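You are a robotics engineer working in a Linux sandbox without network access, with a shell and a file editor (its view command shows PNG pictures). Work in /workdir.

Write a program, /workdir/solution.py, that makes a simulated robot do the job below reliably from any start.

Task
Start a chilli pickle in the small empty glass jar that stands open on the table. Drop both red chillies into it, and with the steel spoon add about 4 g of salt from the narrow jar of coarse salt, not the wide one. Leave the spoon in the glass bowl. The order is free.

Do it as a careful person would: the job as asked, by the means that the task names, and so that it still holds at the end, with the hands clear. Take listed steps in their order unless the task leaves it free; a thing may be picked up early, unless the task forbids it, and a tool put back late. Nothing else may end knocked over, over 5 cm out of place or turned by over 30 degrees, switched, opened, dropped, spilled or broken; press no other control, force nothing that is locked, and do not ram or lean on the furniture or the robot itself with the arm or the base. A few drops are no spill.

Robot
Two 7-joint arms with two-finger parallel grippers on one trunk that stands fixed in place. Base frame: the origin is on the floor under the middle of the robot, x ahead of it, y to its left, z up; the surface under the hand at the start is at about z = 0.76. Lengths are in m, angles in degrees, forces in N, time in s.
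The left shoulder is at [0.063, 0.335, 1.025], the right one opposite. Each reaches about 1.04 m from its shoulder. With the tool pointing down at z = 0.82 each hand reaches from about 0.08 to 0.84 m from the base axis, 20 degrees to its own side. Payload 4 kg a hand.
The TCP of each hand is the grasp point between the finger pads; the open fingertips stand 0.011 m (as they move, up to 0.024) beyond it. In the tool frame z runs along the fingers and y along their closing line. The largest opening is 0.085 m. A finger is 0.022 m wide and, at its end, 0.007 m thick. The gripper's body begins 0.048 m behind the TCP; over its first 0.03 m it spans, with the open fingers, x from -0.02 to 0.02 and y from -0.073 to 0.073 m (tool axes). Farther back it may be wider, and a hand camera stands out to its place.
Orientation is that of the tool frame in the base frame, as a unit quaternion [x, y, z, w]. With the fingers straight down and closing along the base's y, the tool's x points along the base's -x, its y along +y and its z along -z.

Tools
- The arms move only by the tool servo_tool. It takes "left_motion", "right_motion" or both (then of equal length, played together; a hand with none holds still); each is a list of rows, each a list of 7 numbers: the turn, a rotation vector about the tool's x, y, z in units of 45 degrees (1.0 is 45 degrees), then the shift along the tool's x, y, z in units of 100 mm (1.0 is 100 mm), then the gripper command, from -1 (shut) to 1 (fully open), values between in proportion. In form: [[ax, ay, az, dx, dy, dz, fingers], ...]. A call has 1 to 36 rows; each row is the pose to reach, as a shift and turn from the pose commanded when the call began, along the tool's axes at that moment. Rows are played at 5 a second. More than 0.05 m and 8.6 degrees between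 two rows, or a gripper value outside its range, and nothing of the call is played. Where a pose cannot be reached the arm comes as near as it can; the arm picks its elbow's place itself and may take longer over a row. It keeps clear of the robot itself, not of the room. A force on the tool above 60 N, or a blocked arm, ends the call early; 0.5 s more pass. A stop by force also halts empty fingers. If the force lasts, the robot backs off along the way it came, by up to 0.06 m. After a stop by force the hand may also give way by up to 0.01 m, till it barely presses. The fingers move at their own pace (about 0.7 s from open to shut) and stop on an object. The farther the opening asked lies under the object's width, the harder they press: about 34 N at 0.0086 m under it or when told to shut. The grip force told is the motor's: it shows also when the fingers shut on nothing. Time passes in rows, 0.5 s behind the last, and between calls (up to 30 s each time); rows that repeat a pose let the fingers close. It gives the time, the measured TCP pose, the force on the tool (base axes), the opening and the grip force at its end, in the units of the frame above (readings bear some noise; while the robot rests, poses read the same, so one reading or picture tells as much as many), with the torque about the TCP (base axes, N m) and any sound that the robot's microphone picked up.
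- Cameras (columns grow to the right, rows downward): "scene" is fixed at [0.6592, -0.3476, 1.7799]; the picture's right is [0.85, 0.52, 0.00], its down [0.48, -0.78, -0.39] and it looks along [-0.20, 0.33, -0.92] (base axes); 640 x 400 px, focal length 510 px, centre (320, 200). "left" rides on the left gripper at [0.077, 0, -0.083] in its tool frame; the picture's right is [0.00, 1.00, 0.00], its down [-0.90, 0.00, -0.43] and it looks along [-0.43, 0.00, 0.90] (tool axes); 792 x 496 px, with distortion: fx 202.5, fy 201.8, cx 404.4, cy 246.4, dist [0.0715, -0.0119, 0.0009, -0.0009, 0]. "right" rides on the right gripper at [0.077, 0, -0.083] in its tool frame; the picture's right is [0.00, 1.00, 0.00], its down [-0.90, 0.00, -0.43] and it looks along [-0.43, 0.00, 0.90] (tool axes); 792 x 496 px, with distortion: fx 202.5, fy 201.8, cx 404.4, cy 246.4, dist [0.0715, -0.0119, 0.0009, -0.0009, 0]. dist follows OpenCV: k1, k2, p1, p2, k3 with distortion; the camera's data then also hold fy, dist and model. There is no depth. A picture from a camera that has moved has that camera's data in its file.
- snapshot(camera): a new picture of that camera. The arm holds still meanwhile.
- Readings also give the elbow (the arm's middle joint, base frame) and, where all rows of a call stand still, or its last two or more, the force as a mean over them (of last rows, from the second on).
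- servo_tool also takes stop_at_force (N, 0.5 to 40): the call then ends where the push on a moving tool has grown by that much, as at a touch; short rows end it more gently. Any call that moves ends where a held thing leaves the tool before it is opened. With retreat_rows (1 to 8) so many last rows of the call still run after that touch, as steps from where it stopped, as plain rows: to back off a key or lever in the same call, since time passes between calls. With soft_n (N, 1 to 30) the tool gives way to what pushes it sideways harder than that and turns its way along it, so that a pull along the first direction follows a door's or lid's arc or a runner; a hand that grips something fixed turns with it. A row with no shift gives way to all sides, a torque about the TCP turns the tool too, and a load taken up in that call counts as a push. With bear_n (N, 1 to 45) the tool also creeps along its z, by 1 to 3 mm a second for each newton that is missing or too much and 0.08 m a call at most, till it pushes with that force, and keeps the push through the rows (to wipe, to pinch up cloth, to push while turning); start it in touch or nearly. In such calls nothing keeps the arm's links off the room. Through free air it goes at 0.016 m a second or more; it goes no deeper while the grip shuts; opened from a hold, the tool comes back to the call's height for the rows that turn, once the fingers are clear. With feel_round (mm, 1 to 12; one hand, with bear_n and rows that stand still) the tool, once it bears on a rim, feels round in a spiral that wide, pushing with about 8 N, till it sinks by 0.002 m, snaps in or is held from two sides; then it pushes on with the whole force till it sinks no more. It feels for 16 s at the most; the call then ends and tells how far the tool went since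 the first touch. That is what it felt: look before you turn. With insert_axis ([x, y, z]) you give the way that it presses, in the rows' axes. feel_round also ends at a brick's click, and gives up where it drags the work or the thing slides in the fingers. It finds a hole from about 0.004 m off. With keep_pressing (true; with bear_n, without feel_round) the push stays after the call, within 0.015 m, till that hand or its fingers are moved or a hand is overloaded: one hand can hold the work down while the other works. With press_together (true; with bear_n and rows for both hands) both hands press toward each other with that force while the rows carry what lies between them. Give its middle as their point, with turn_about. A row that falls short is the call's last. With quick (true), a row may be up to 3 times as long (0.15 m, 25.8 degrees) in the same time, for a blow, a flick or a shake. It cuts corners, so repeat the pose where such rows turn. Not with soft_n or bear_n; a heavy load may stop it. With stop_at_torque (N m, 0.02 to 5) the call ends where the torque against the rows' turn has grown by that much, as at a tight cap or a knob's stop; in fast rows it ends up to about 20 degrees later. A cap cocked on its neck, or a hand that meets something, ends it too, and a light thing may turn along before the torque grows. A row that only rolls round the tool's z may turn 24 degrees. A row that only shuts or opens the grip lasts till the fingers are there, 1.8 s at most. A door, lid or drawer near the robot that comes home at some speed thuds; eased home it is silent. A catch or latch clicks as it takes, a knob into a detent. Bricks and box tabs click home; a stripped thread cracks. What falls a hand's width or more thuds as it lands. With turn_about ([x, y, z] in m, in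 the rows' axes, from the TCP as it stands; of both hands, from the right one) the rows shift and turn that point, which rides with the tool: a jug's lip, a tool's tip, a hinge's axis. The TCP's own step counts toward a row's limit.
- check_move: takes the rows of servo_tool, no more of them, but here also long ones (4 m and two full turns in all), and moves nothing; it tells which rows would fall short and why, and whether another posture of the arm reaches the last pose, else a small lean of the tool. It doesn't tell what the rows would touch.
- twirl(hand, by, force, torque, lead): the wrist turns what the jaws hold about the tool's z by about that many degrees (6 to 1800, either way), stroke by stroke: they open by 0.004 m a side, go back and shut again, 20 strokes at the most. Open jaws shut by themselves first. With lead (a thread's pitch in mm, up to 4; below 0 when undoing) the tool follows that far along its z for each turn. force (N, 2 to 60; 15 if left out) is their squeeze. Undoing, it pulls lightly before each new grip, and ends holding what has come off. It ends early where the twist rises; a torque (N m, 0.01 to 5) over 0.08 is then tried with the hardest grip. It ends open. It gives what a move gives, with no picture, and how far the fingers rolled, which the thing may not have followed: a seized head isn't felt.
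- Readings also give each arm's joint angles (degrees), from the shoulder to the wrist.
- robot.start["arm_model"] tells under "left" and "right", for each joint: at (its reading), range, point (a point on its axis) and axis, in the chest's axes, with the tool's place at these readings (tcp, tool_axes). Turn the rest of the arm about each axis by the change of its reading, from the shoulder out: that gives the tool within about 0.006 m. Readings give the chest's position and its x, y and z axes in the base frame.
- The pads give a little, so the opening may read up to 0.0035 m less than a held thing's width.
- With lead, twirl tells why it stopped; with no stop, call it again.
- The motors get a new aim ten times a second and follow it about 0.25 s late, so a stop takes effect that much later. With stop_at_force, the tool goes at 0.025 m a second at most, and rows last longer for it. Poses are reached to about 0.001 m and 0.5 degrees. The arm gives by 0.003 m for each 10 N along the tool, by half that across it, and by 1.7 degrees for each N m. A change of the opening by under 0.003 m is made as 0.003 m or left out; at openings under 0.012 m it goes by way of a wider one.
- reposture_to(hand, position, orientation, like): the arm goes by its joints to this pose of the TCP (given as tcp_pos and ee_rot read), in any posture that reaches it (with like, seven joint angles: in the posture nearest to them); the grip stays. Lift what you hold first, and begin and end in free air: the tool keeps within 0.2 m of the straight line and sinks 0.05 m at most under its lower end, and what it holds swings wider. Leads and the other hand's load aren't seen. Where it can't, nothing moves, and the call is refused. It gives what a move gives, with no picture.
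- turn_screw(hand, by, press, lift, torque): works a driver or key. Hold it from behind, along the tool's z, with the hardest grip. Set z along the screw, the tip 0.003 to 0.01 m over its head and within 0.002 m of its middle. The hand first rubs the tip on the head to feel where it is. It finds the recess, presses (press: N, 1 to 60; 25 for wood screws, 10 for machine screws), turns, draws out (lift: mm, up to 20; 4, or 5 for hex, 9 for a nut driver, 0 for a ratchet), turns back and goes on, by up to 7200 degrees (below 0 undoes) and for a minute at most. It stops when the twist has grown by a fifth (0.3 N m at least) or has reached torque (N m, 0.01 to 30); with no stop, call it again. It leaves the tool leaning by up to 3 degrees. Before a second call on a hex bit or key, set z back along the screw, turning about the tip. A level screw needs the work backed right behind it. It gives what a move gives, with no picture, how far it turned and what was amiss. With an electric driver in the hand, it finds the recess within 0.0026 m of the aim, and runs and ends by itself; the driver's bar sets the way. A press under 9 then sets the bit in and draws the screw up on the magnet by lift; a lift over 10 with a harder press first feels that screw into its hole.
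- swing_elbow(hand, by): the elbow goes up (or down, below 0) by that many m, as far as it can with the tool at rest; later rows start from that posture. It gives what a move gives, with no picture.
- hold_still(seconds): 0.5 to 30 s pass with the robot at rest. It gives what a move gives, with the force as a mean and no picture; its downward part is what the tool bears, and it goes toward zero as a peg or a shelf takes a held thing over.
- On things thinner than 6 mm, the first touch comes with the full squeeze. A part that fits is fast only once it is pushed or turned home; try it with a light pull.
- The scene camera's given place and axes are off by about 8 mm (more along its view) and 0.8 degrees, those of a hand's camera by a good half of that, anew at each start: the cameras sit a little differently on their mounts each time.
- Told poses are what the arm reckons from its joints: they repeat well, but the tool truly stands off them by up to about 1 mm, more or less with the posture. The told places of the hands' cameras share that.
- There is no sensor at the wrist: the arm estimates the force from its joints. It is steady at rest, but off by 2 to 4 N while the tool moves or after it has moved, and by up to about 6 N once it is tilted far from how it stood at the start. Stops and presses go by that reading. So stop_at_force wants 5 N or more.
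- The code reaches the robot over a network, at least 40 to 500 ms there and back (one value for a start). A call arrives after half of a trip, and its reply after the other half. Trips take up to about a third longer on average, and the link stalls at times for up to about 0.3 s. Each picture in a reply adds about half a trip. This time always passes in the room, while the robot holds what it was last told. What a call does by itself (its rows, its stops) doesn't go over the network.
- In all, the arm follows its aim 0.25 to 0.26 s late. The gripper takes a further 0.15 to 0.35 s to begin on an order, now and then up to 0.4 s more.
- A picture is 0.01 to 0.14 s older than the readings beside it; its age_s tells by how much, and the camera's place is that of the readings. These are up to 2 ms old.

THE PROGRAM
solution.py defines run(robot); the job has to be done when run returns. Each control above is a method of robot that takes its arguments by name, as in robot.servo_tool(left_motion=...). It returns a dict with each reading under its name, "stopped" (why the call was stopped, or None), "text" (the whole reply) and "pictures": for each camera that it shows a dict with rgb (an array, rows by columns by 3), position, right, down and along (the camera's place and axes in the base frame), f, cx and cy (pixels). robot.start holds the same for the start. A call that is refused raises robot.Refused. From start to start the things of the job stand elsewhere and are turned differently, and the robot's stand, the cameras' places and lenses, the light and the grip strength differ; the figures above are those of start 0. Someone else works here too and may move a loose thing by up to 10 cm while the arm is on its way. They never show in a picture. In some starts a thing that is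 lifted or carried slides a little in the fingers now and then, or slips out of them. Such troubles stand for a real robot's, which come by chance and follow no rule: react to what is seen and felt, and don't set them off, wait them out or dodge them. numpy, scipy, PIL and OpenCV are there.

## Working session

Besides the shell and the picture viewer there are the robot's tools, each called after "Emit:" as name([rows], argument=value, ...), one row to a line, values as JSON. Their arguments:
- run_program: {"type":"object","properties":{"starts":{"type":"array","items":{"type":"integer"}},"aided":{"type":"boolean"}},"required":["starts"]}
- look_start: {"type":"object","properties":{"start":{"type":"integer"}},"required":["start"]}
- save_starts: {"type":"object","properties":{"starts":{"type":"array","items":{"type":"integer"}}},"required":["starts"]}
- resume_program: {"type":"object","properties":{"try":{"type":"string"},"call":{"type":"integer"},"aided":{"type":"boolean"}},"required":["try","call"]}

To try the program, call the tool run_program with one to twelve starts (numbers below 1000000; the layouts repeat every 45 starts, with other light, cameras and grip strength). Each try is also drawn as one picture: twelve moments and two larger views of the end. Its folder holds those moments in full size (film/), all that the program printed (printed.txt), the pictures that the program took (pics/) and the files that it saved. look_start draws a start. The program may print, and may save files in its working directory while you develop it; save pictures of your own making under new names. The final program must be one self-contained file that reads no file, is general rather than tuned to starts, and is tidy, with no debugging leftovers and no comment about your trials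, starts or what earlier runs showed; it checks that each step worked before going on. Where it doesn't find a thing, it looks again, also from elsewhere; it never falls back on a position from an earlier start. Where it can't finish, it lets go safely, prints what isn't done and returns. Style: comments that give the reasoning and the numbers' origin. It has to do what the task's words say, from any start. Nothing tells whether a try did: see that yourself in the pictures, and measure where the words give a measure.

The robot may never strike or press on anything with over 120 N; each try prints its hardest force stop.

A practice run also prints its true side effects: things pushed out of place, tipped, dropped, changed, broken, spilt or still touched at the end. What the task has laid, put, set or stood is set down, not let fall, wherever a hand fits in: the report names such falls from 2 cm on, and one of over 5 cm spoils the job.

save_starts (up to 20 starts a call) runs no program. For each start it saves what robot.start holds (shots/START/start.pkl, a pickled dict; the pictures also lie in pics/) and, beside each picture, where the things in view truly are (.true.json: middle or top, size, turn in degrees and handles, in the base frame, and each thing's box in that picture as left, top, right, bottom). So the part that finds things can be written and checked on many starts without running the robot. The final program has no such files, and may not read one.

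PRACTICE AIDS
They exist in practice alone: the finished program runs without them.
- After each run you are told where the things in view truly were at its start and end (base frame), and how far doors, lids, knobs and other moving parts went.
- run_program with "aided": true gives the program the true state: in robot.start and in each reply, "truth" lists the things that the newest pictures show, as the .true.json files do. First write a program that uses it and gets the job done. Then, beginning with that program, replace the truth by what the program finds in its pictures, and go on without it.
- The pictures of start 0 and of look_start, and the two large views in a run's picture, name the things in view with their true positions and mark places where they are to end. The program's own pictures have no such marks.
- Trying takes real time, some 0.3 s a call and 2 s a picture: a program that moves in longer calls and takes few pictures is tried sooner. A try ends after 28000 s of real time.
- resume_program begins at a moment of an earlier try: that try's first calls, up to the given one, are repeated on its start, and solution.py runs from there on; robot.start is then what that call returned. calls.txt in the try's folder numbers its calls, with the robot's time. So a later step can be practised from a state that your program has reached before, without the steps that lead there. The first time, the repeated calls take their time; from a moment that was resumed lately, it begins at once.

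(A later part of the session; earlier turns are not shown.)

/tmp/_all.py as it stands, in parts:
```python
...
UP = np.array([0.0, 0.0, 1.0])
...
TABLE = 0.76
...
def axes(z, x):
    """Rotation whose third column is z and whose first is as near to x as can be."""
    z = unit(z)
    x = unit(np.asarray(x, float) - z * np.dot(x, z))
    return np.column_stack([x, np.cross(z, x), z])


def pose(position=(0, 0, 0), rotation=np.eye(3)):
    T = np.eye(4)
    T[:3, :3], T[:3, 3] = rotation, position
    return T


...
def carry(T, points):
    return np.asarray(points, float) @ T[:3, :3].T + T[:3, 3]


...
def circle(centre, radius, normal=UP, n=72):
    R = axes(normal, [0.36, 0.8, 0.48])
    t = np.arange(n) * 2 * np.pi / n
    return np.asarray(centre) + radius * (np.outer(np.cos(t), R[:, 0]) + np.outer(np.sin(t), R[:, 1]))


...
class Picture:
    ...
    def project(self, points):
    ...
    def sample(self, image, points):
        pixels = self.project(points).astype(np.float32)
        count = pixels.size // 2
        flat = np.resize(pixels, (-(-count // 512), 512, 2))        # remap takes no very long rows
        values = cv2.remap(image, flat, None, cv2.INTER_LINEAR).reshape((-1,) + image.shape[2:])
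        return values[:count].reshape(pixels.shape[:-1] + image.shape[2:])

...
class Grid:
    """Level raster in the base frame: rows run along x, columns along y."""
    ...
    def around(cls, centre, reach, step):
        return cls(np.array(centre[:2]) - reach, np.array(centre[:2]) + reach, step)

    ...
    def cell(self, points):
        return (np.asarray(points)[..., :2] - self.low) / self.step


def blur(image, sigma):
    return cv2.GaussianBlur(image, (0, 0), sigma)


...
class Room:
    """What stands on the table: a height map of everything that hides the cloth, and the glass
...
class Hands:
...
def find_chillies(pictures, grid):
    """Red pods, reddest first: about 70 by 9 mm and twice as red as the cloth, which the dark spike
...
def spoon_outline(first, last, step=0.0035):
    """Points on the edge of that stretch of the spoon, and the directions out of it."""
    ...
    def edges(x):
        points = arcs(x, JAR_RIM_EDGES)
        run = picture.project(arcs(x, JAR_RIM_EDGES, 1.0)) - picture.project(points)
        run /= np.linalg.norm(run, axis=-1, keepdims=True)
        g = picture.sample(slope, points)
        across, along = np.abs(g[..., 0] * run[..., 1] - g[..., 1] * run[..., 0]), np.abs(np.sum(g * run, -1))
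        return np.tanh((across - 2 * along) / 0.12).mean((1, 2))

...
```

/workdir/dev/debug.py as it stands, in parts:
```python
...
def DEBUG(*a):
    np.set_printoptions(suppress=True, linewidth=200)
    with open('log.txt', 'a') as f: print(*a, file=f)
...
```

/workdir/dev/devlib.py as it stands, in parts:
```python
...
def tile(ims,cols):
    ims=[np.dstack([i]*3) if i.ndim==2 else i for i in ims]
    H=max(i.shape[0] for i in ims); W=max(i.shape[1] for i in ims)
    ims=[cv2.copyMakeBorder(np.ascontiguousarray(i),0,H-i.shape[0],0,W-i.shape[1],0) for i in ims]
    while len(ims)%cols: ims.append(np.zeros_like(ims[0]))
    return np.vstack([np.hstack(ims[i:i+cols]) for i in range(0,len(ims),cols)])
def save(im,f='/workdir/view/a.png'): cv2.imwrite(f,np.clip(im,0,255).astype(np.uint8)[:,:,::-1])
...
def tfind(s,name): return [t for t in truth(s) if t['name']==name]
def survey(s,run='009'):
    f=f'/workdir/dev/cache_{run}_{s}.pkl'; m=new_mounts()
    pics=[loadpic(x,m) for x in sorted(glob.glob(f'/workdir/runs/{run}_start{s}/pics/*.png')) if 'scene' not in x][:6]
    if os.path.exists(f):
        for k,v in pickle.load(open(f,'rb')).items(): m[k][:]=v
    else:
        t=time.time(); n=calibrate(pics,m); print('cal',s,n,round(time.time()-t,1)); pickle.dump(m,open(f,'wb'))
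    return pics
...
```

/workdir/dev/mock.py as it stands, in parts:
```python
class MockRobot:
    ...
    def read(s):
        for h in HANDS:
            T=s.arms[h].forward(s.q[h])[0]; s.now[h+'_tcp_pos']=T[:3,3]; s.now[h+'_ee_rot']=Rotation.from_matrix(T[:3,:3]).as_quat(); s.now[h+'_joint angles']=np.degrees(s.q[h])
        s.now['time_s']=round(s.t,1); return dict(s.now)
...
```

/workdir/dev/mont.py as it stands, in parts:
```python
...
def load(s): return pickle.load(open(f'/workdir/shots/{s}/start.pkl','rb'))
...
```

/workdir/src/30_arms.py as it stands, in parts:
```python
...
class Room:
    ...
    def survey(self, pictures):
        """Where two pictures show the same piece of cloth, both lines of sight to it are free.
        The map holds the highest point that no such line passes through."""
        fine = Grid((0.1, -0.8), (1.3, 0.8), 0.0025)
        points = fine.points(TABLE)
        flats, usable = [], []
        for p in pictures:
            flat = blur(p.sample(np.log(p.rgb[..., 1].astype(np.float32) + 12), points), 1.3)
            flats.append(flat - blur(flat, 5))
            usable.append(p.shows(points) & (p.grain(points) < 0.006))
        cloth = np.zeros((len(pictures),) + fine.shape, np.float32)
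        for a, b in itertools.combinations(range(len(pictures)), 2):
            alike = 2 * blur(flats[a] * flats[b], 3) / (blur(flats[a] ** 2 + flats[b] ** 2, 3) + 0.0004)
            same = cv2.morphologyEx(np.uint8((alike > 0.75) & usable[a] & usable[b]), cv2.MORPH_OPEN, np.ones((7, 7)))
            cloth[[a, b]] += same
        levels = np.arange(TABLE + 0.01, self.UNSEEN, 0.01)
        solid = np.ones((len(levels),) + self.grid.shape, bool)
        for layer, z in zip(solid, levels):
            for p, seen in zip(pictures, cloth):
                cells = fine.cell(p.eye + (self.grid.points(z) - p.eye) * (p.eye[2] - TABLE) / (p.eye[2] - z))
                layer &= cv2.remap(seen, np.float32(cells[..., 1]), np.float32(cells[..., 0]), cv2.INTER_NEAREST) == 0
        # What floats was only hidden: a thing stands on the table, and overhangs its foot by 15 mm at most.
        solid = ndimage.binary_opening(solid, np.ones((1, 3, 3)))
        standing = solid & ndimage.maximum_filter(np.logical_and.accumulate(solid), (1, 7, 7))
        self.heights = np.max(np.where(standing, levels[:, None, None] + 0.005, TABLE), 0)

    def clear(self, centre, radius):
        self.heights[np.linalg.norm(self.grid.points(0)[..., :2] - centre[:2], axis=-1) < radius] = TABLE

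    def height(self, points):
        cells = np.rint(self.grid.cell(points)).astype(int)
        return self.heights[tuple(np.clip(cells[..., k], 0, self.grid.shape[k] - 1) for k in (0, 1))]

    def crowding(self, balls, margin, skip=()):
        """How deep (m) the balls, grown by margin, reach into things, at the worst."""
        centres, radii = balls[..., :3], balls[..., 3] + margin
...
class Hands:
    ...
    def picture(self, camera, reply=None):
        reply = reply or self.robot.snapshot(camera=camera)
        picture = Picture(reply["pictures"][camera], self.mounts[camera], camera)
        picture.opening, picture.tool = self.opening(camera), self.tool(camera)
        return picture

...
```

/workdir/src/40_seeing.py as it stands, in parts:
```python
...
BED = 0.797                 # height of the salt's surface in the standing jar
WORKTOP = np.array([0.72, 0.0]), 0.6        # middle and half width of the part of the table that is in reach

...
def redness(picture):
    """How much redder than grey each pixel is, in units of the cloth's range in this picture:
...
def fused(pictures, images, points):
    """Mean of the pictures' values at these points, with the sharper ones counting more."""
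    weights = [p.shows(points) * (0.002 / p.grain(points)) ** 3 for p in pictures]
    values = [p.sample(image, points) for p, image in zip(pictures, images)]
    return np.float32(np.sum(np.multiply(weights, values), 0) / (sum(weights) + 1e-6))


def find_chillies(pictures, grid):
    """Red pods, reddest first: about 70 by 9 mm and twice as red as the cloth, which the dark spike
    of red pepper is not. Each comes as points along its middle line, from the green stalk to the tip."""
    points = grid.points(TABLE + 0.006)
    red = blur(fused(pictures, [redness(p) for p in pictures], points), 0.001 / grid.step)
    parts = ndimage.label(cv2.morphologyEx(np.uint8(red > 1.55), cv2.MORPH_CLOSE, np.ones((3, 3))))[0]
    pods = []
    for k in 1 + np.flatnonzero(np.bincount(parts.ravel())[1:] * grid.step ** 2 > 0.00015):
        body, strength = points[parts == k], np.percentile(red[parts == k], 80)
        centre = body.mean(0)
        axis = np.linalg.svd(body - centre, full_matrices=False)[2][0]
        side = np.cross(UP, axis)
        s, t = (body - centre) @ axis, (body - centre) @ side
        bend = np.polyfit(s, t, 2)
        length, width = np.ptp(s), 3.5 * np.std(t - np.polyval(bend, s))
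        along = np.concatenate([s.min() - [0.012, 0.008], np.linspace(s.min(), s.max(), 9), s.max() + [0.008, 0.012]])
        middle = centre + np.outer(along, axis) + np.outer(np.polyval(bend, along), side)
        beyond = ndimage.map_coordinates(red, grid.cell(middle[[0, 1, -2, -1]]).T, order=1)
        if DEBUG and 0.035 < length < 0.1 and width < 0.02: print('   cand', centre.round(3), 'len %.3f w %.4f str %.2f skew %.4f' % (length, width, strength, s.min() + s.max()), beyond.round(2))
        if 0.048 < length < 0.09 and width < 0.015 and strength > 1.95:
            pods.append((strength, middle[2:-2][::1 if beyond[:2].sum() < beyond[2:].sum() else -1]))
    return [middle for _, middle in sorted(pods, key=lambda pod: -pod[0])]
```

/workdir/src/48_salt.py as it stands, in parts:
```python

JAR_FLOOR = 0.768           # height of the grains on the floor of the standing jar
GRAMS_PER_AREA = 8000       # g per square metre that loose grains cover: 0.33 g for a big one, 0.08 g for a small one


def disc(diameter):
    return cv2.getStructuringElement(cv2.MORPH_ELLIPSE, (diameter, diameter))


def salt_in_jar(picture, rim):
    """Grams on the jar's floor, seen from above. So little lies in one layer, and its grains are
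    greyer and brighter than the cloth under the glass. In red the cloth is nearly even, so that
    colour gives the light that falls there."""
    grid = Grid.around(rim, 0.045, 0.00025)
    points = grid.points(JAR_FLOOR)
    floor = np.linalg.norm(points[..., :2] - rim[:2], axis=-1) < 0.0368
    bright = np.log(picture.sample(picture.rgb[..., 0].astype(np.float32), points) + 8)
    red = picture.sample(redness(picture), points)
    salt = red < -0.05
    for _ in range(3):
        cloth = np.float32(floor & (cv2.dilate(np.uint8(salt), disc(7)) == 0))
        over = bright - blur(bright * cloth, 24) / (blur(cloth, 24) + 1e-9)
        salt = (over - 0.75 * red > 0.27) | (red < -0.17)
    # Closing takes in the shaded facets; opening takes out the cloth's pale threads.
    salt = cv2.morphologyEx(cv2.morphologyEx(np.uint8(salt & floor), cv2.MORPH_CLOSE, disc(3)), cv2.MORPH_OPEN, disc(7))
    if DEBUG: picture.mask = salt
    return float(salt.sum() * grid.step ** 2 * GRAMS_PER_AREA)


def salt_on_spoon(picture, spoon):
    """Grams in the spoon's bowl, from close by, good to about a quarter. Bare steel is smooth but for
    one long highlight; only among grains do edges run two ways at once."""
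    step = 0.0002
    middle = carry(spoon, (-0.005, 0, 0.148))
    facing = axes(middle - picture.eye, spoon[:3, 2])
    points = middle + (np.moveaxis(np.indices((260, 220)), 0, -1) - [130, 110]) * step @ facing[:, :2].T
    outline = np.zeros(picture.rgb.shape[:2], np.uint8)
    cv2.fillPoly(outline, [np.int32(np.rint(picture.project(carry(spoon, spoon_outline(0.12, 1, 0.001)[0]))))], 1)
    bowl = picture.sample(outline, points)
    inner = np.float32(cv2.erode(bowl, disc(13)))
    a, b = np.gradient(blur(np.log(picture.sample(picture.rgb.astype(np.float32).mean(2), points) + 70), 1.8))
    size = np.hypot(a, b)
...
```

View /workdir/runs/012_start8/film.png

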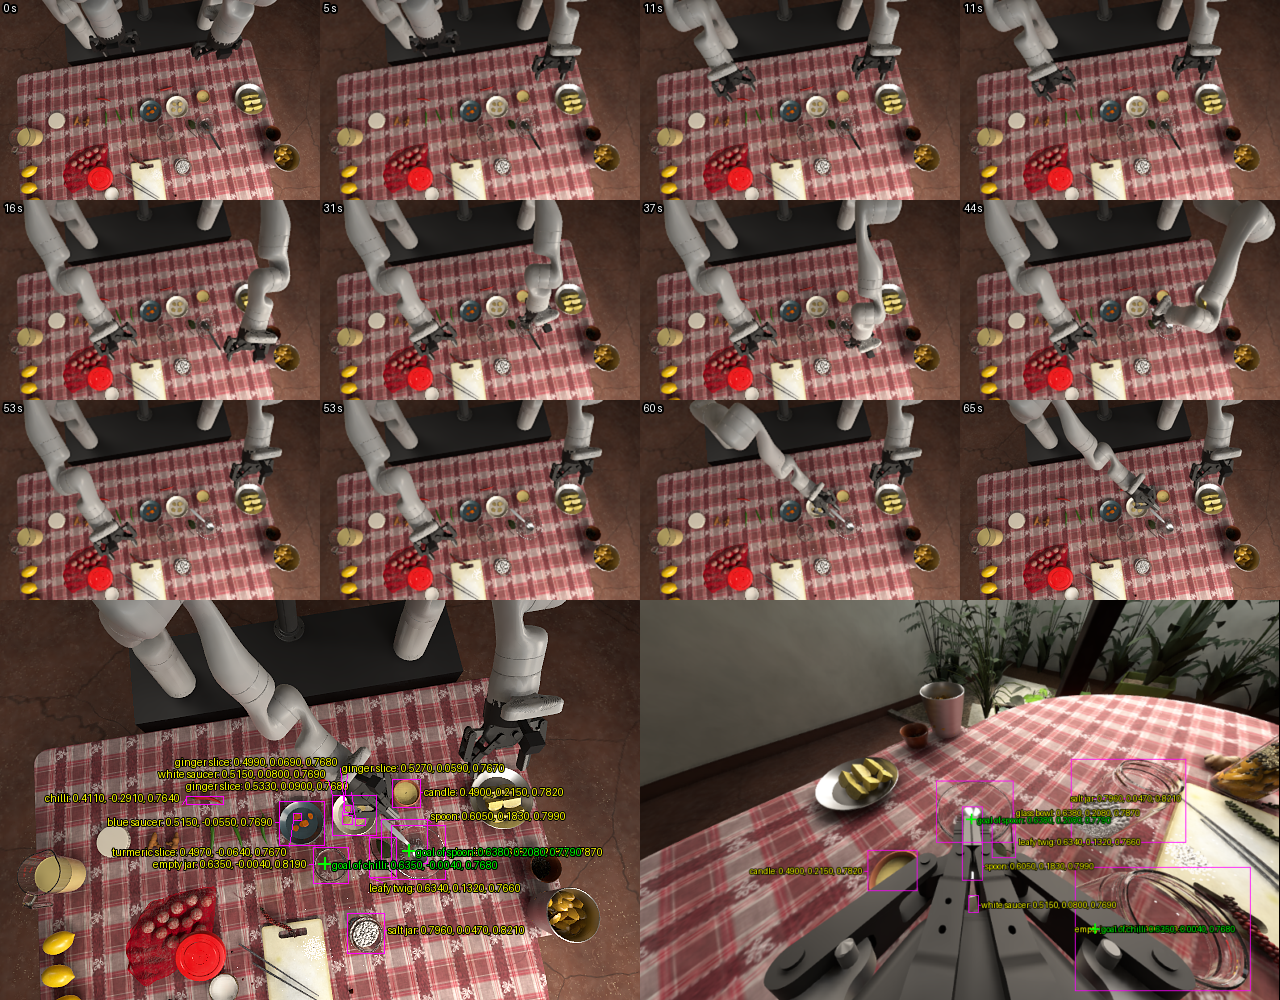

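```bash
cd /workdir; cat > /tmp/e.py <<'EOF'
exec(open('/workdir/dev/devlib.py').read())
for s in range(30):
    L=np.array([0.063,0.335]);R=np.array([0.063,-0.335])
    o=[]
    for n in ('chilli','empty jar','salt jar','glass bowl'):
        for t in tfind(s,n):
            c=np.array(t['centre']); o.append('%s (%.2f,%.2f) L%.2f R%.2f%s'%(n[:2],c[0],c[1],np.linalg.norm(c[:2]-L),np.linalg.norm(c[:2]-R),' y%d'%t['yaw'] if n=='chilli' else ''))
    print(s,' | '.join(o))
print(tfind(1,'chilli'))
EOF
python3 /tmp/e.py
```

```text
0 ch (0.41,-0.34) L0.75 R0.34 y-3 | ch (0.33,-0.19) L0.59 R0.31 y115 | ch (0.51,-0.25) L0.74 R0.45 y-90 | ch (0.51,-0.32) L0.79 R0.45 y-95 | em (0.63,-0.15) L0.74 R0.60 | sa (0.82,0.04) L0.81 R0.85 | gl (0.64,0.11) L0.62 R0.73
1 ch (0.25,-0.19) L0.56 R0.23 y-167 | ch (0.32,-0.36) L0.74 R0.26 y-32 | ch (0.51,-0.20) L0.70 R0.47 y-90 | ch (0.51,-0.27) L0.75 R0.45 y-95 | em (0.72,-0.02) L0.75 R0.73 | sa (0.79,0.28) L0.73 R0.95 | gl (0.64,0.16) L0.60 R0.76
2 ch (0.37,-0.05) L0.49 R0.42 y-18 | ch (0.27,-0.33) L0.70 R0.20 y-121 | ch (0.51,-0.25) L0.74 R0.45 y-90 | em (0.69,-0.06) L0.74 R0.68 | sa (0.93,0.12) L0.89 R0.98 | gl (0.64,0.11) L0.62 R0.73
3 ch (0.40,-0.05) L0.51 R0.43 y85 | ch (0.26,-0.26) L0.62 R0.22 y-55 | ch (0.51,-0.20) L0.70 R0.47 y-90 | ch (0.51,-0.27) L0.75 R0.45 y-95 | ch (0.51,-0.34) L0.80 R0.45 y-89 | em (0.63,-0.16) L0.76 R0.60 | sa (0.83,0.04) L0.82 R0.85 | gl (0.64,0.16) L0.60 R0.76
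4 ch (0.25,-0.00) L0.39 R0.38 y149 | ch (0.26,-0.27) L0.63 R0.21 y-72 | ch (0.51,-0.10) L0.63 R0.50 y-90 | ch (0.51,-0.17) L0.68 R0.47 y-95 | em (0.66,0.09) L0.65 R0.73 | sa (0.98,0.26) L0.92 R1.10 | gl (0.64,0.26) L0.58 R0.83
5 ch (0.33,-0.12) L0.53 R0.34 y-177 | ch (0.39,-0.39) L0.80 R0.33 y-154 | em (0.87,-0.07) L0.90 R0.85 | sa (0.82,0.23) L0.76 R0.94 | gl (0.69,0.11) L0.66 R0.77
6 ch (0.27,-0.06) L0.45 R0.35 y114 | ch (0.30,-0.28) L0.66 R0.25 y122 | em (0.78,-0.03) L0.81 R0.78 | sa (0.95,0.12) L0.92 R1.00 | gl (0.64,0.11) L0.62 R0.73
7 ch (0.32,-0.01) L0.43 R0.41 y-58 | ch (0.29,-0.26) L0.63 R0.24 y92 | ch (0.51,-0.25) L0.74 R0.45 y-90 | ch (0.51,-0.32) L0.79 R0.45 y-95 | em (0.85,-0.07) L0.89 R0.83 | sa (0.90,0.26) L0.84 R1.03 | gl (0.64,0.11) L0.62 R0.73
8 ch (0.41,0.04) L0.46 R0.51 y-6 | ch (0.41,-0.29) L0.72 R0.35 y-23 | ch (0.51,-0.15) L0.66 R0.48 y-90 | em (0.64,-0.00) L0.66 R0.66 | sa (0.80,0.05) L0.79 R0.83 | gl (0.64,0.21) L0.59 R0.79
9 ch (0.29,-0.14) L0.53 R0.30 y-90 | ch (0.35,-0.07) L0.50 R0.39 y135 | ch (0.51,-0.15) L0.66 R0.48 y-90 | ch (0.51,-0.22) L0.71 R0.46 y-95 | em (0.82,0.10) L0.79 R0.87 | sa (0.81,0.36) L0.75 R1.02 | gl (0.64,0.21) L0.59 R0.79
10 ch (0.35,-0.09) L0.51 R0.37 y-120 | ch (0.33,-0.25) L0.65 R0.28 y32 | em (0.64,-0.05) L0.69 R0.64 | sa (0.94,0.02) L0.93 R0.95 | gl (0.64,0.16) L0.60 R0.76
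11 ch (0.38,-0.23) L0.65 R0.33 y-30 | ch (0.39,0.02) L0.45 R0.48 y133 | ch (0.56,-0.20) L0.73 R0.51 y-90 | ch (0.56,-0.27) L0.78 R0.50 y-95 | ch (0.56,-0.34) L0.83 R0.50 y-89 | em (0.69,-0.06) L0.74 R0.68 | sa (0.92,0.04) L0.91 R0.94 | gl (0.69,0.16) L0.65 R0.80
12 ch (0.28,0.07) L0.34 R0.46 y-38 | ch (0.29,-0.21) L0.59 R0.26 y-125 | em (0.66,-0.01) L0.69 R0.68 | sa (1.01,0.27) L0.95 R1.12 | gl (0.64,0.16) L0.60 R0.76
13 ch (0.24,-0.20) L0.57 R0.22 y161 | ch (0.41,-0.35) L0.77 R0.34 y-51 | em (0.88,0.01) L0.88 R0.89 | sa (0.80,0.28) L0.74 R0.96 | gl (0.64,0.16) L0.60 R0.76
14 ch (0.31,0.04) L0.39 R0.45 y71 | ch (0.28,-0.09) L0.48 R0.32 y6 | em (0.66,-0.03) L0.70 R0.67 | sa (0.86,0.03) L0.85 R0.88 | gl (0.64,0.16) L0.60 R0.76
15 ch (0.35,-0.18) L0.59 R0.33 y-176 | ch (0.39,-0.36) L0.77 R0.33 y-148 | em (0.82,0.05) L0.81 R0.85 | sa (0.84,0.15) L0.80 R0.92 | gl (0.64,0.16) L0.60 R0.76
16 ch (0.98,-0.61) L1.32 R0.96 y102 | ch (1.19,-0.64) L1.49 R1.17 y99 | em (1.00,-0.22) L1.09 R0.94 | sa (0.98,0.17) L0.93 R1.05 | gl (0.84,-0.26) L0.98 R0.78
17 ch (0.36,-0.04) L0.48 R0.42 y-49 | ch (0.25,-0.13) L0.50 R0.28 y-75 | em (0.81,0.07) L0.79 R0.85 | sa (0.85,0.38) L0.79 R1.06 | gl (0.64,0.21) L0.59 R0.79
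18 ch (0.62,-0.20) L0.77 R0.57 y-62 | ch (0.83,-0.46) L1.11 R0.78 y97 | em (1.00,0.13) L0.96 R1.04 | sa (1.01,0.48) L0.96 R1.25 | gl (0.76,0.14) L0.73 R0.85
19 ch (0.38,-0.18) L0.61 R0.35 y17 | ch (0.36,-0.28) L0.68 R0.30 y92 | ch (0.51,-0.20) L0.70 R0.47 y-90 | ch (0.51,-0.27) L0.75 R0.45 y-95 | ch (0.51,-0.34) L0.80 R0.45 y-89 | em (0.79,0.03) L0.79 R0.82 | sa (0.74,0.30) L0.68 R0.93 | gl (0.64,0.16) L0.60 R0.76
20 ch (0.44,0.06) L0.47 R0.55 y166 | ch (0.32,0.08) L0.36 R0.49 y139 | ch (0.56,-0.15) L0.70 R0.53 y-90 | ch (0.56,-0.22) L0.75 R0.51 y-95 | ch (0.56,-0.28) L0.79 R0.50 y-89 | em (0.83,0.02) L0.83 R0.85 | sa (0.97,0.13) L0.93 R1.02 | gl (0.69,0.21) L0.64 R0.83
21 ch (0.41,-0.18) L0.63 R0.38 y68 | ch (0.30,-0.20) L0.58 R0.27 y133 | ch (0.56,-0.15) L0.70 R0.53 y-90 | ch (0.56,-0.22) L0.75 R0.51 y-95 | ch (0.56,-0.28) L0.79 R0.50 y-89 | em (0.68,-0.18) L0.81 R0.64 | sa (0.85,0.33) L0.78 R1.03 | gl (0.69,0.21) L0.64 R0.83
22 ch (0.40,0.07) L0.43 R0.52 y24 | ch (0.27,-0.14) L0.51 R0.29 y-11 | ch (0.51,-0.20) L0.70 R0.47 y-90 | ch (0.51,-0.27) L0.75 R0.45 y-95 | em (0.68,-0.07) L0.73 R0.67 | sa (0.98,0.15) L0.94 R1.04 | gl (0.64,0.16) L0.60 R0.76
23 ch (0.42,-0.10) L0.57 R0.43 y-167 | ch (0.29,-0.27) L0.64 R0.24 y60 | ch (0.51,-0.20) L0.70 R0.47 y-90 | ch (0.51,-0.27) L0.75 R0.45 y-95 | em (0.79,-0.02) L0.81 R0.79 | sa (0.96,0.31) L0.90 R1.11 | gl (0.64,0.16) L0.60 R0.76
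24 ch (0.45,-0.03) L0.53 R0.50 y143 | ch (0.41,-0.45) L0.86 R0.36 y-145 | ch (0.56,-0.25) L0.77 R0.50 y-90 | ch (0.56,-0.32) L0.82 R0.50 y-95 | ch (0.56,-0.39) L0.87 R0.50 y-89 | em (0.67,-0.30) L0.88 R0.61 | sa (0.89,0.10) L0.86 R0.93 | gl (0.69,0.11) L0.66 R0.77
25 ch (1.16,-0.54) L1.40 R1.12 y140 | ch (1.38,-0.50) L1.55 R1.32 y-66 | em (0.99,-0.01) L0.99 R0.98 | sa (0.87,0.26) L0.81 R1.00 | gl (0.84,-0.16) L0.92 R0.80
26 ch (0.28,-0.27) L0.64 R0.23 y26 | ch (0.39,-0.23) L0.65 R0.34 y-71 | ch (0.51,-0.20) L0.70 R0.47 y-90 | ch (0.51,-0.27) L0.75 R0.45 y-95 | ch (0.51,-0.34) L0.80 R0.45 y-89 | em (0.64,-0.09) L0.71 R0.62 | sa (0.97,0.04) L0.96 R0.98 | gl (0.64,0.16) L0.60 R0.76
27 ch (0.34,-0.29) L0.69 R0.28 y95 | ch (0.32,-0.12) L0.52 R0.33 y-88 | em (0.65,-0.08) L0.72 R0.64 | sa (0.99,0.11) L0.95 R1.02 | gl (0.64,0.16) L0.60 R0.76
28 ch (0.40,0.08) L0.42 R0.53 y116 | ch (0.30,-0.26) L0.64 R0.25 y-81 | em (0.64,-0.06) L0.70 R0.64 | sa (0.98,0.25) L0.92 R1.09 | gl (0.64,0.16) L0.60 R0.76
29 ch (0.32,0.09) L0.35 R0.50 y-4 | ch (0.25,-0.11) L0.48 R0.29 y172 | em (0.78,0.05) L0.78 R0.82 | sa (0.87,0.18) L0.82 R0.96 | gl (0.64,0.21) L0.59 R0.79
[{'name': 'chilli', 'centre': [0.246, -0.189, 0.763], 'size': [0.02, 0.094, 0.01], 'yaw': -167.0, 'tilt': 41, 'foot_top_z': [0.749, 0.778], 'box': [177, 243, 183, 281]}, {'name': 'chilli', 'centre': [0.318, -0.356, 0.764], 'size': [0.02, 0.094, 0.01], 'yaw': -32.0, 'tilt': 15, 'foot_top_z': [0.753, 0.774], 'box': [169, 326, 199, 357]}, {'name': 'chilli', 'centre': [0.509, -0.203, 0.764], 'size': [0.016, 0.094, 0.01], 'yaw': -90.0, 'tilt': 14, 'foot_top_z': [0.755, 0.774], 'box': [263, 292, 301, 303]}, {'name': 'chilli', 'centre': [0.509, -0.273, 0.763], 'size': [0.024, 0.094, 0.01], 'yaw': -95.0, 'tilt': 45, 'foot_top_z': [0.744, 0.782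], 'box': [253, 324, 293, 330]}]
```

```bash
cd /workdir; cat > /tmp/f.py <<'EOF'
exec(open('/workdir/dev/devlib.py').read())
ims=[]
for s,run in ((1,'009'),(3,'012'),(4,'009'),(5,'012'),(6,'011'),(7,'012'),(8,'012'),(9,'011'),(18,'009')):
    P=survey(s,run); r=Room(); r.survey(P); print('==',s,[t['centre'][:2] for t in tfind(s,'chilli')][:2])
    t=time.time(); pods=find_chillies(P,Grid((0.15,-0.8),(1.3,0.7),0.002)); print(time.time()-t)
    im=np.dstack([np.uint8((r.heights-TABLE)/0.125*255)]*3); im=cv2.resize(im,None,fx=2,fy=2,interpolation=0)
    for pod in pods:
        for c in r.grid.cell(pod): cv2.circle(im,(int(c[1]*2),int(c[0]*2)),2,(255,0,0),-1)
    cv2.putText(im,str(s),(300,30),0,1,(0,160,0),2); ims.append(im)
save(tile(ims,3))
EOF
python3 /tmp/f.py
```

```text
== 1 [[0.246, -0.189], [0.318, -0.356]]
   cand [ 0.248 -0.193  0.766] len 0.068 w 0.0105 str 2.24 skew 0.0064 [-0.15 -0.19  1.06  1.06]
   cand [ 0.316 -0.351  0.766] len 0.066 w 0.0095 str 2.26 skew 0.0062 [0.7  0.63 0.38 0.25]
0.4368460178375244
cal 3 706 3.3
== 3 [[0.395, -0.054], [0.263, -0.256]]
   cand [ 0.265 -0.248  0.766] len 0.067 w 0.0128 str 2.51 skew -0.0021 [0.12 0.07 0.94 0.68]
   cand [ 0.387 -0.053  0.766] len 0.064 w 0.0135 str 2.53 skew -0.0054 [ 0.48  0.92  0.11 -0.05]
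   cand [0.747 0.49  0.766] len 0.041 w 0.0160 str 1.65 skew 0.0038 [0.66 0.93 0.97 0.9 ]
0.3709564208984375
== 4 [[0.252, -0.004], [0.261, -0.267]]
   cand [ 0.262 -0.261  0.766] len 0.062 w 0.0115 str 2.60 skew 0.0023 [0.09 0.04 1.2  0.88]
   cand [ 0.249 -0.008  0.766] len 0.069 w 0.0101 str 2.50 skew 0.0073 [0.39 0.2  0.33 0.11]
0.35014939308166504
cal 5 834 3.6
== 5 [[0.331, -0.124], [0.391, -0.39]]
   cand [ 0.331 -0.128  0.766] len 0.068 w 0.0130 str 2.48 skew 0.0043 [0.33 0.27 0.97 0.77]
   cand [ 0.398 -0.393  0.766] len 0.063 w 0.0116 str 2.62 skew 0.0066 [ 0.14 -0.03  1.02  1.02]
   cand [0.799 0.441 0.766] len 0.036 w 0.0144 str 1.70 skew -0.0041 [0.57 0.62 1.23 1.05]
0.37476634979248047
== 6 [[0.272, -0.059], [0.304, -0.275]]
   cand [ 0.27  -0.06   0.766] len 0.065 w 0.0114 str 2.80 skew -0.0086 [0.44 0.95 0.06 0.47]
   cand [ 0.301 -0.281  0.766] len 0.064 w 0.0127 str 2.62 skew 0.0003 [ 0.76  0.81 -0.16 -0.02]
   cand [ 0.744 -0.261  0.766] len 0.079 w 0.0077 str 1.80 skew 0.0098 [0.61 0.56 0.09 0.36]
0.348097562789917
cal 7 805 3.6
== 7 [[0.316, -0.014], [0.287, -0.255]]
   cand [ 0.283 -0.257  0.766] len 0.064 w 0.0122 str 2.70 skew -0.0054 [ 0.04  0.07 -0.14 -0.01]
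   cand [ 0.317 -0.014  0.766] len 0.058 w 0.0107 str 2.85 skew 0.0083 [0.28 0.16 0.72 0.29]
   cand [0.75  0.437 0.766] len 0.041 w 0.0128 str 1.71 skew 0.0009 [0.76 0.82 0.98 0.87]
0.37051892280578613
cal 8 688 3.5
== 8 [[0.41, 0.039], [0.411, -0.291]]
   cand [ 0.409 -0.287  0.766] len 0.061 w 0.0127 str 2.47 skew -0.0058 [0.42 0.76 0.32 0.43]
   cand [0.41  0.042 0.766] len 0.067 w 0.0089 str 2.24 skew -0.0109 [1.13 1.16 0.29 0.45]
   cand [0.747 0.546 0.766] len 0.039 w 0.0128 str 1.63 skew 0.0046 [0.86 1.08 1.21 1.15]
0.3775486946105957
== 9 [[0.29, -0.145], [0.351, -0.072]]
   cand [ 0.292 -0.144  0.766] len 0.062 w 0.0118 str 2.78 skew 0.0052 [0.47 0.02 0.59 0.2 ]
   cand [ 0.353 -0.074  0.766] len 0.056 w 0.0103 str 2.61 skew -0.0055 [0.43 0.79 0.11 0.4 ]
0.3468315601348877
== 18 [[0.618, -0.205], [0.835, -0.459]]
   cand [ 0.618 -0.206  0.766] len 0.061 w 0.0122 str 2.88 skew 0.0074 [0.68 0.35 0.82 0.45]
   cand [0.631 0.445 0.766] len 0.051 w 0.0178 str 1.82 skew 0.0039 [0.71 1.3  1.1  0.99]
   cand [ 0.834 -0.462  0.766] len 0.068 w 0.0169 str 2.51 skew -0.0112 [0.19 0.43 0.07 0.31]
   cand [1.079 0.691 0.766] len 0.052 w 0.0123 str 1.79 skew 0.0026 [-0.12  0.31  0.06 -0.28]
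   cand [ 1.1   -0.058  0.766] len 0.056 w 0.0101 str 1.80 skew 0.0080 [0.59 0.32 1.36 0.96]
0.34781956672668457
```

View /workdir/view/a.png

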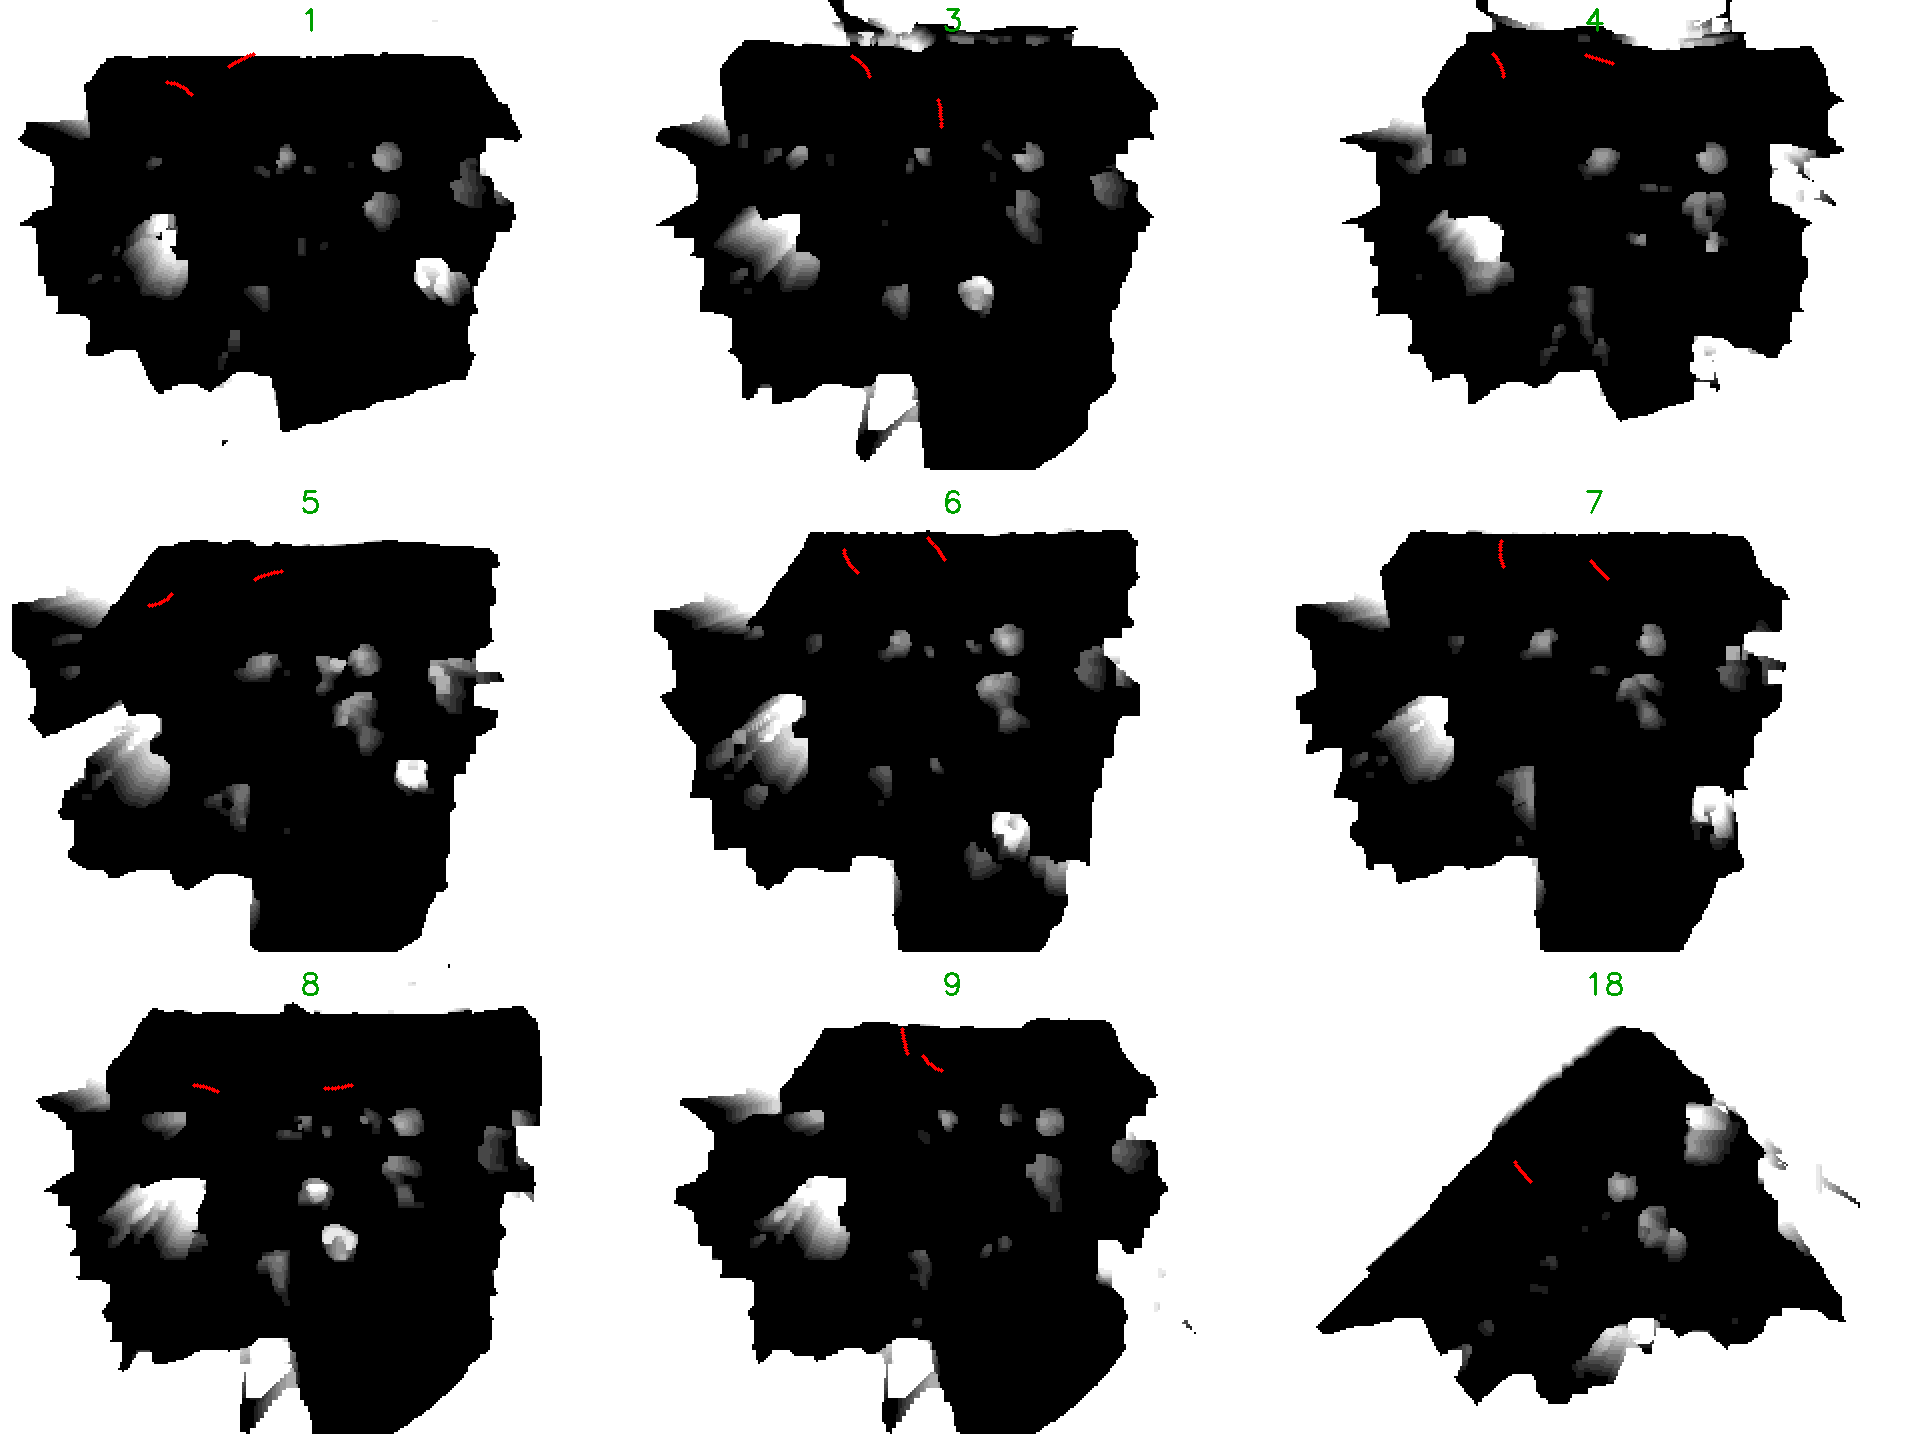

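```bash
cd /workdir; python3 - <<'EOF'
import re
s=open('src/30_arms.py').read()
s=s.replace("""        self.heights = np.max(np.where(standing, levels[:, None, None] + 0.005, TABLE), 0)
""","""        self.heights = np.max(np.where(standing, levels[:, None, None] + 0.005, TABLE), 0)
        # Between the robot and the cloth there is no table, so nothing stands there.
        red = blur(fused(pictures, [redness(p) for p in pictures], self.grid.points(TABLE)), 3) > 0.2
        parts = ndimage.label(ndimage.binary_opening((self.heights == TABLE) & red, np.ones((9, 9))))[0]
        table = np.argwhere(parts == 1 + np.argmax(np.bincount(parts.ravel(), minlength=2)[1:]))
        if len(table):
            hulls = [cv2.fillConvexPoly(np.zeros(self.grid.shape, np.uint8), cv2.convexHull(np.int32(cells)[:, ::-1].copy()), 1)
                     for cells in (table, np.vstack([table, self.grid.cell([[0.1, -0.6], [0.1, 0.6]])]))]
            gap_before = ndimage.binary_opening(hulls[1] > hulls[0], np.ones((3, 3)))
            self.heights[ndimage.binary_dilation(gap_before, iterations=4)] = TABLE
""")
open('src/30_arms.py','w').write(s)

s=open('src/40_seeing.py').read()
a=s.index('def find_chillies')
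s=s[:a]+'''def find_chillies(pictures, grid):
    """Red pods, reddest first: about 70 by 9 mm and twice as red as the cloth, which the dark spikes
    of pepper are not. Each comes as a pose on its middle, x along it; from afar they blur to 17 mm."""
    points = grid.points(TABLE + POD_RADIUS + 0.0015)
    red = blur(fused(pictures, [redness(p) for p in pictures], points), 0.001 / grid.step)
    parts = ndimage.label(cv2.morphologyEx(np.uint8(red > 1.55), cv2.MORPH_CLOSE, np.ones((3, 3))))[0]
    pods = []
    for k in 1 + np.flatnonzero(np.bincount(parts.ravel())[1:] * grid.step ** 2 > 0.00015):
        body, strength = points[parts == k], np.percentile(red[parts == k], 80)
        centre = body.mean(0)
        axis = np.linalg.svd(body - centre, full_matrices=False)[2][0]
        side = np.cross(UP, axis)
        s, t = (body - centre) @ axis, (body - centre) @ side
        bend = np.polyfit(s, t, 2)
        length, width = np.ptp(s), 3.5 * np.std(t - np.polyval(bend, s))
        if 0.035 < length < 0.1 and width < 0.025: DEBUG('   cand', centre.round(3), 'len %.3f w %.4f str %.2f' % (length, width, strength))
        if 0.048 < length < 0.09 and width < 0.02 and strength > 1.95:
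            middle = centre + bend[2] * side - 0.0015 * UP
            pods.append((strength, pose(middle, axes(UP, axis + bend[1] * side))))
    return [pod for _, pod in sorted(pods, key=lambda found: -found[0])]
'''
s=s.replace("WORKTOP = np","POD_RADIUS = 0.0045\nWORKTOP = np")
open('src/40_seeing.py','w').write(s)

s=open('src/48_salt.py').read()
s='''

JAR_FLOOR = 0.768           # height of the grains on the floor of the standing jar


def disc(diameter):
    return cv2.getStructuringElement(cv2.MORPH_ELLIPSE, (diameter, diameter))


def salt_in_jar(picture, rim):
    """Grams on the jar's floor, seen from above. So little lies in one layer, and its grains are
    greyer and brighter than the cloth under the glass. In red the cloth is nearly even, so that
    colour gives the light that falls there."""
    grid = Grid.around(rim, 0.045, 0.00025)
    points = grid.points(JAR_FLOOR)
    floor = np.linalg.norm(points[..., :2] - rim[:2], axis=-1) < 0.0368
    bright = np.log(picture.sample(picture.rgb[..., 0].astype(np.float32), points) + 8)
    red = picture.sample(redness(picture), points)
    salt = red < -0.05
    for _ in range(3):
        cloth = np.float32(floor & (cv2.dilate(np.uint8(salt), disc(7)) == 0))
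        over = bright - blur(bright * cloth, 24) / (blur(cloth, 24) + 1e-9)
        salt = (over - 0.75 * red > 0.27) | (red < -0.17)
    # Closing takes in the shaded facets; opening takes out the cloth's pale threads.
    salt = cv2.morphologyEx(cv2.morphologyEx(np.uint8(salt & floor), cv2.MORPH_CLOSE, disc(3)), cv2.MORPH_OPEN, disc(7))
    if DEBUG: picture.mask = salt
    # A small grain covers 10 square mm. Those that lie alone tell how far this picture's blur moves all edges.
    cell = 1000 * grid.step
    areas = np.bincount(ndimage.label(salt)[0].ravel())[1:] * cell ** 2
    alone = areas[(6 < areas) & (areas < 20)]
    small = np.median(alone) if len(alone) > 3 else 10
    edge = cell * sum(cv2.arcLength(c, True) for c in cv2.findContours(salt, cv2.RETR_LIST, cv2.CHAIN_APPROX_NONE)[0])
    area = areas[areas > 0.62 * small].sum() - edge * (np.sqrt(small) - np.sqrt(10)) / np.sqrt(np.pi)
    return float(0.008 * area)          # 0.08 g for a small grain, 0.33 g for a big one of 43 square mm


def salt_on_spoon(picture, spoon, heaped):
    """Grams in the spoon's bowl, from close by, good to about a fifth. Bare steel is smooth but for
    one long highlight; only among grains do edges run two ways at once."""
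    cell = 0.2
    middle = carry(spoon, (-0.005, 0, 0.148))
    facing = axes(middle - picture.eye, spoon[:3, 2])
    points = middle + (np.moveaxis(np.indices((260, 220)), 0, -1) - [130, 110]) @ facing[:, :2].T * cell / 1000
    outline = np.zeros(picture.rgb.shape[:2], np.uint8)
    cv2.fillPoly(outline, [np.int32(np.rint(picture.project(carry(spoon, spoon_outline(0.12, 1, 0.001)[0]))))], 1)
    bowl = picture.sample(outline, points)
    inner = np.float32(cv2.erode(bowl, disc(13)))
    a, b = np.gradient(blur(np.log(picture.sample(picture.rgb.astype(np.float32).mean(2), points) + 70), 1.8))
    size = np.hypot(a, b)
    noise = np.percentile(np.abs(a - blur(a, 6))[40:110, 60:160], 60)       # the bowl's rear half is mostly bare
    a, b = (np.clip((size - 3 * noise - 0.001) / 0.006, 0, 1) * g / (size + 1e-9) * inner for g in (a, b))
    aa, bb, ab = (blur(g, 4.5) / (blur(inner, 4.5) + 1e-3) for g in (a * a, b * b, a * b))
    corners = (aa + bb) / 2 - np.hypot((aa - bb) / 2, ab)
    salt = ndimage.binary_fill_holes(cv2.morphologyEx(np.uint8(corners > 0.06) * bowl, cv2.MORPH_CLOSE, disc(15)))
    salt = cv2.erode(np.uint8(salt) | 1 - bowl, disc(7)) & bowl
    area = salt.sum() * cell ** 2
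    if DEBUG: picture.mask, picture.points, picture.area = salt, points, area
    # The heap grows higher as it grows wider: 430 square mm weigh 4.3 g as scooped, 3.4 g once tipped level.
    return float(0.0038 * area + (1.45e-5 if heaped else 0.95e-5) * area ** 2)
'''
open('src/48_salt.py','w').write(s)
EOF
cat > /tmp/l.py <<'EOF'
exec(open('/workdir/dev/devlib.py').read())
S=pickle.load(open('/workdir/dev/loads.pkl','rb'))
for name,p,sp,kn in S: g=salt_on_spoon(p,sp,'shed' not in name); print(name,kn,round(g,2),round(p.area),end=' | ')
EOF
python3 /tmp/l.py; sed -i 's/for c in r.grid.cell(pod):/for c in r.grid.cell(carry(pod,np.outer(np.linspace(-.035,.035,9),[1,0,0]))):/' /tmp/f.py; python3 /tmp/f.py | grep -c cand
```

```text
3/13 empty 0 0.0 0 | 3/14 scoop 0.068 None 1.49 215 | 3/15 scoop 0.072 None 3.55 381 | 3/16 scoop 0.076 None 5.62 505 | 3/17 shed 30 None 4.2 494 | 3/18 shed 42 None 2.16 317 | 3/19 shed 54 0.81 0.71 138 | 3/25 empty 0 0.0 0 | 3/26 scoop 0.076 4.1 4.25 426 | 3/32 empty 0 0.0 0 | 3/33 scoop 0.081 5.8 5.34 490 | 5/13 empty 0 0.03 8 | 5/14 scoop 0.068 None 1.38 204 | 5/15 scoop 0.072 None 3.93 406 | 5/16 scoop 0.076 None 6.71 562 | 5/17 shed 30 None 4.41 510 | 5/18 shed 42 None 3.3 423 | 5/19 shed 54 0.49 0.55 112 | 5/25 empty 0 0.04 11 | 5/26 scoop 0.076 5.2 5.04 473 | 5/32 empty 0 0.04 10 | 5/33 scoop 0.081 6.05 5.64 506 | 7/13 empty 0 0.0 0 | 7/14 scoop 0.068 None 1.24 189 | 7/15 scoop 0.072 None 2.79 327 | 7/16 scoop 0.076 None 3.98 409 | 7/17 shed 30 None 3.03 399 | 7/18 shed 42 None 3.06 402 | 7/19 shed 54 0 0.0 0 | 7/25 empty 0 0.0 0 | 7/26 scoop 0.076 5.6 4.65 450 | 7/33 empty 0 0.0 0 | 7/34 scoop 0.081 6.9 7.02 577 | 011 6/050 0 0.0 0 | 011 4/053 0 0.02 6 | 011 9/052 0 0.0 0 | 011 6/092 0 0.0 0 | 011 6/058 None 4.72 454 | 011 4/060 None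 6.83 568 | 011 9/059 6 5.98 524 | 011 6/099 None 4.62 449 | 011 6/056 None 4.39 434 | 011 4/058 None 6.12 532 | 011 9/057 6 5.26 485 | 011 6/097 None 2.69 319 | 26
```

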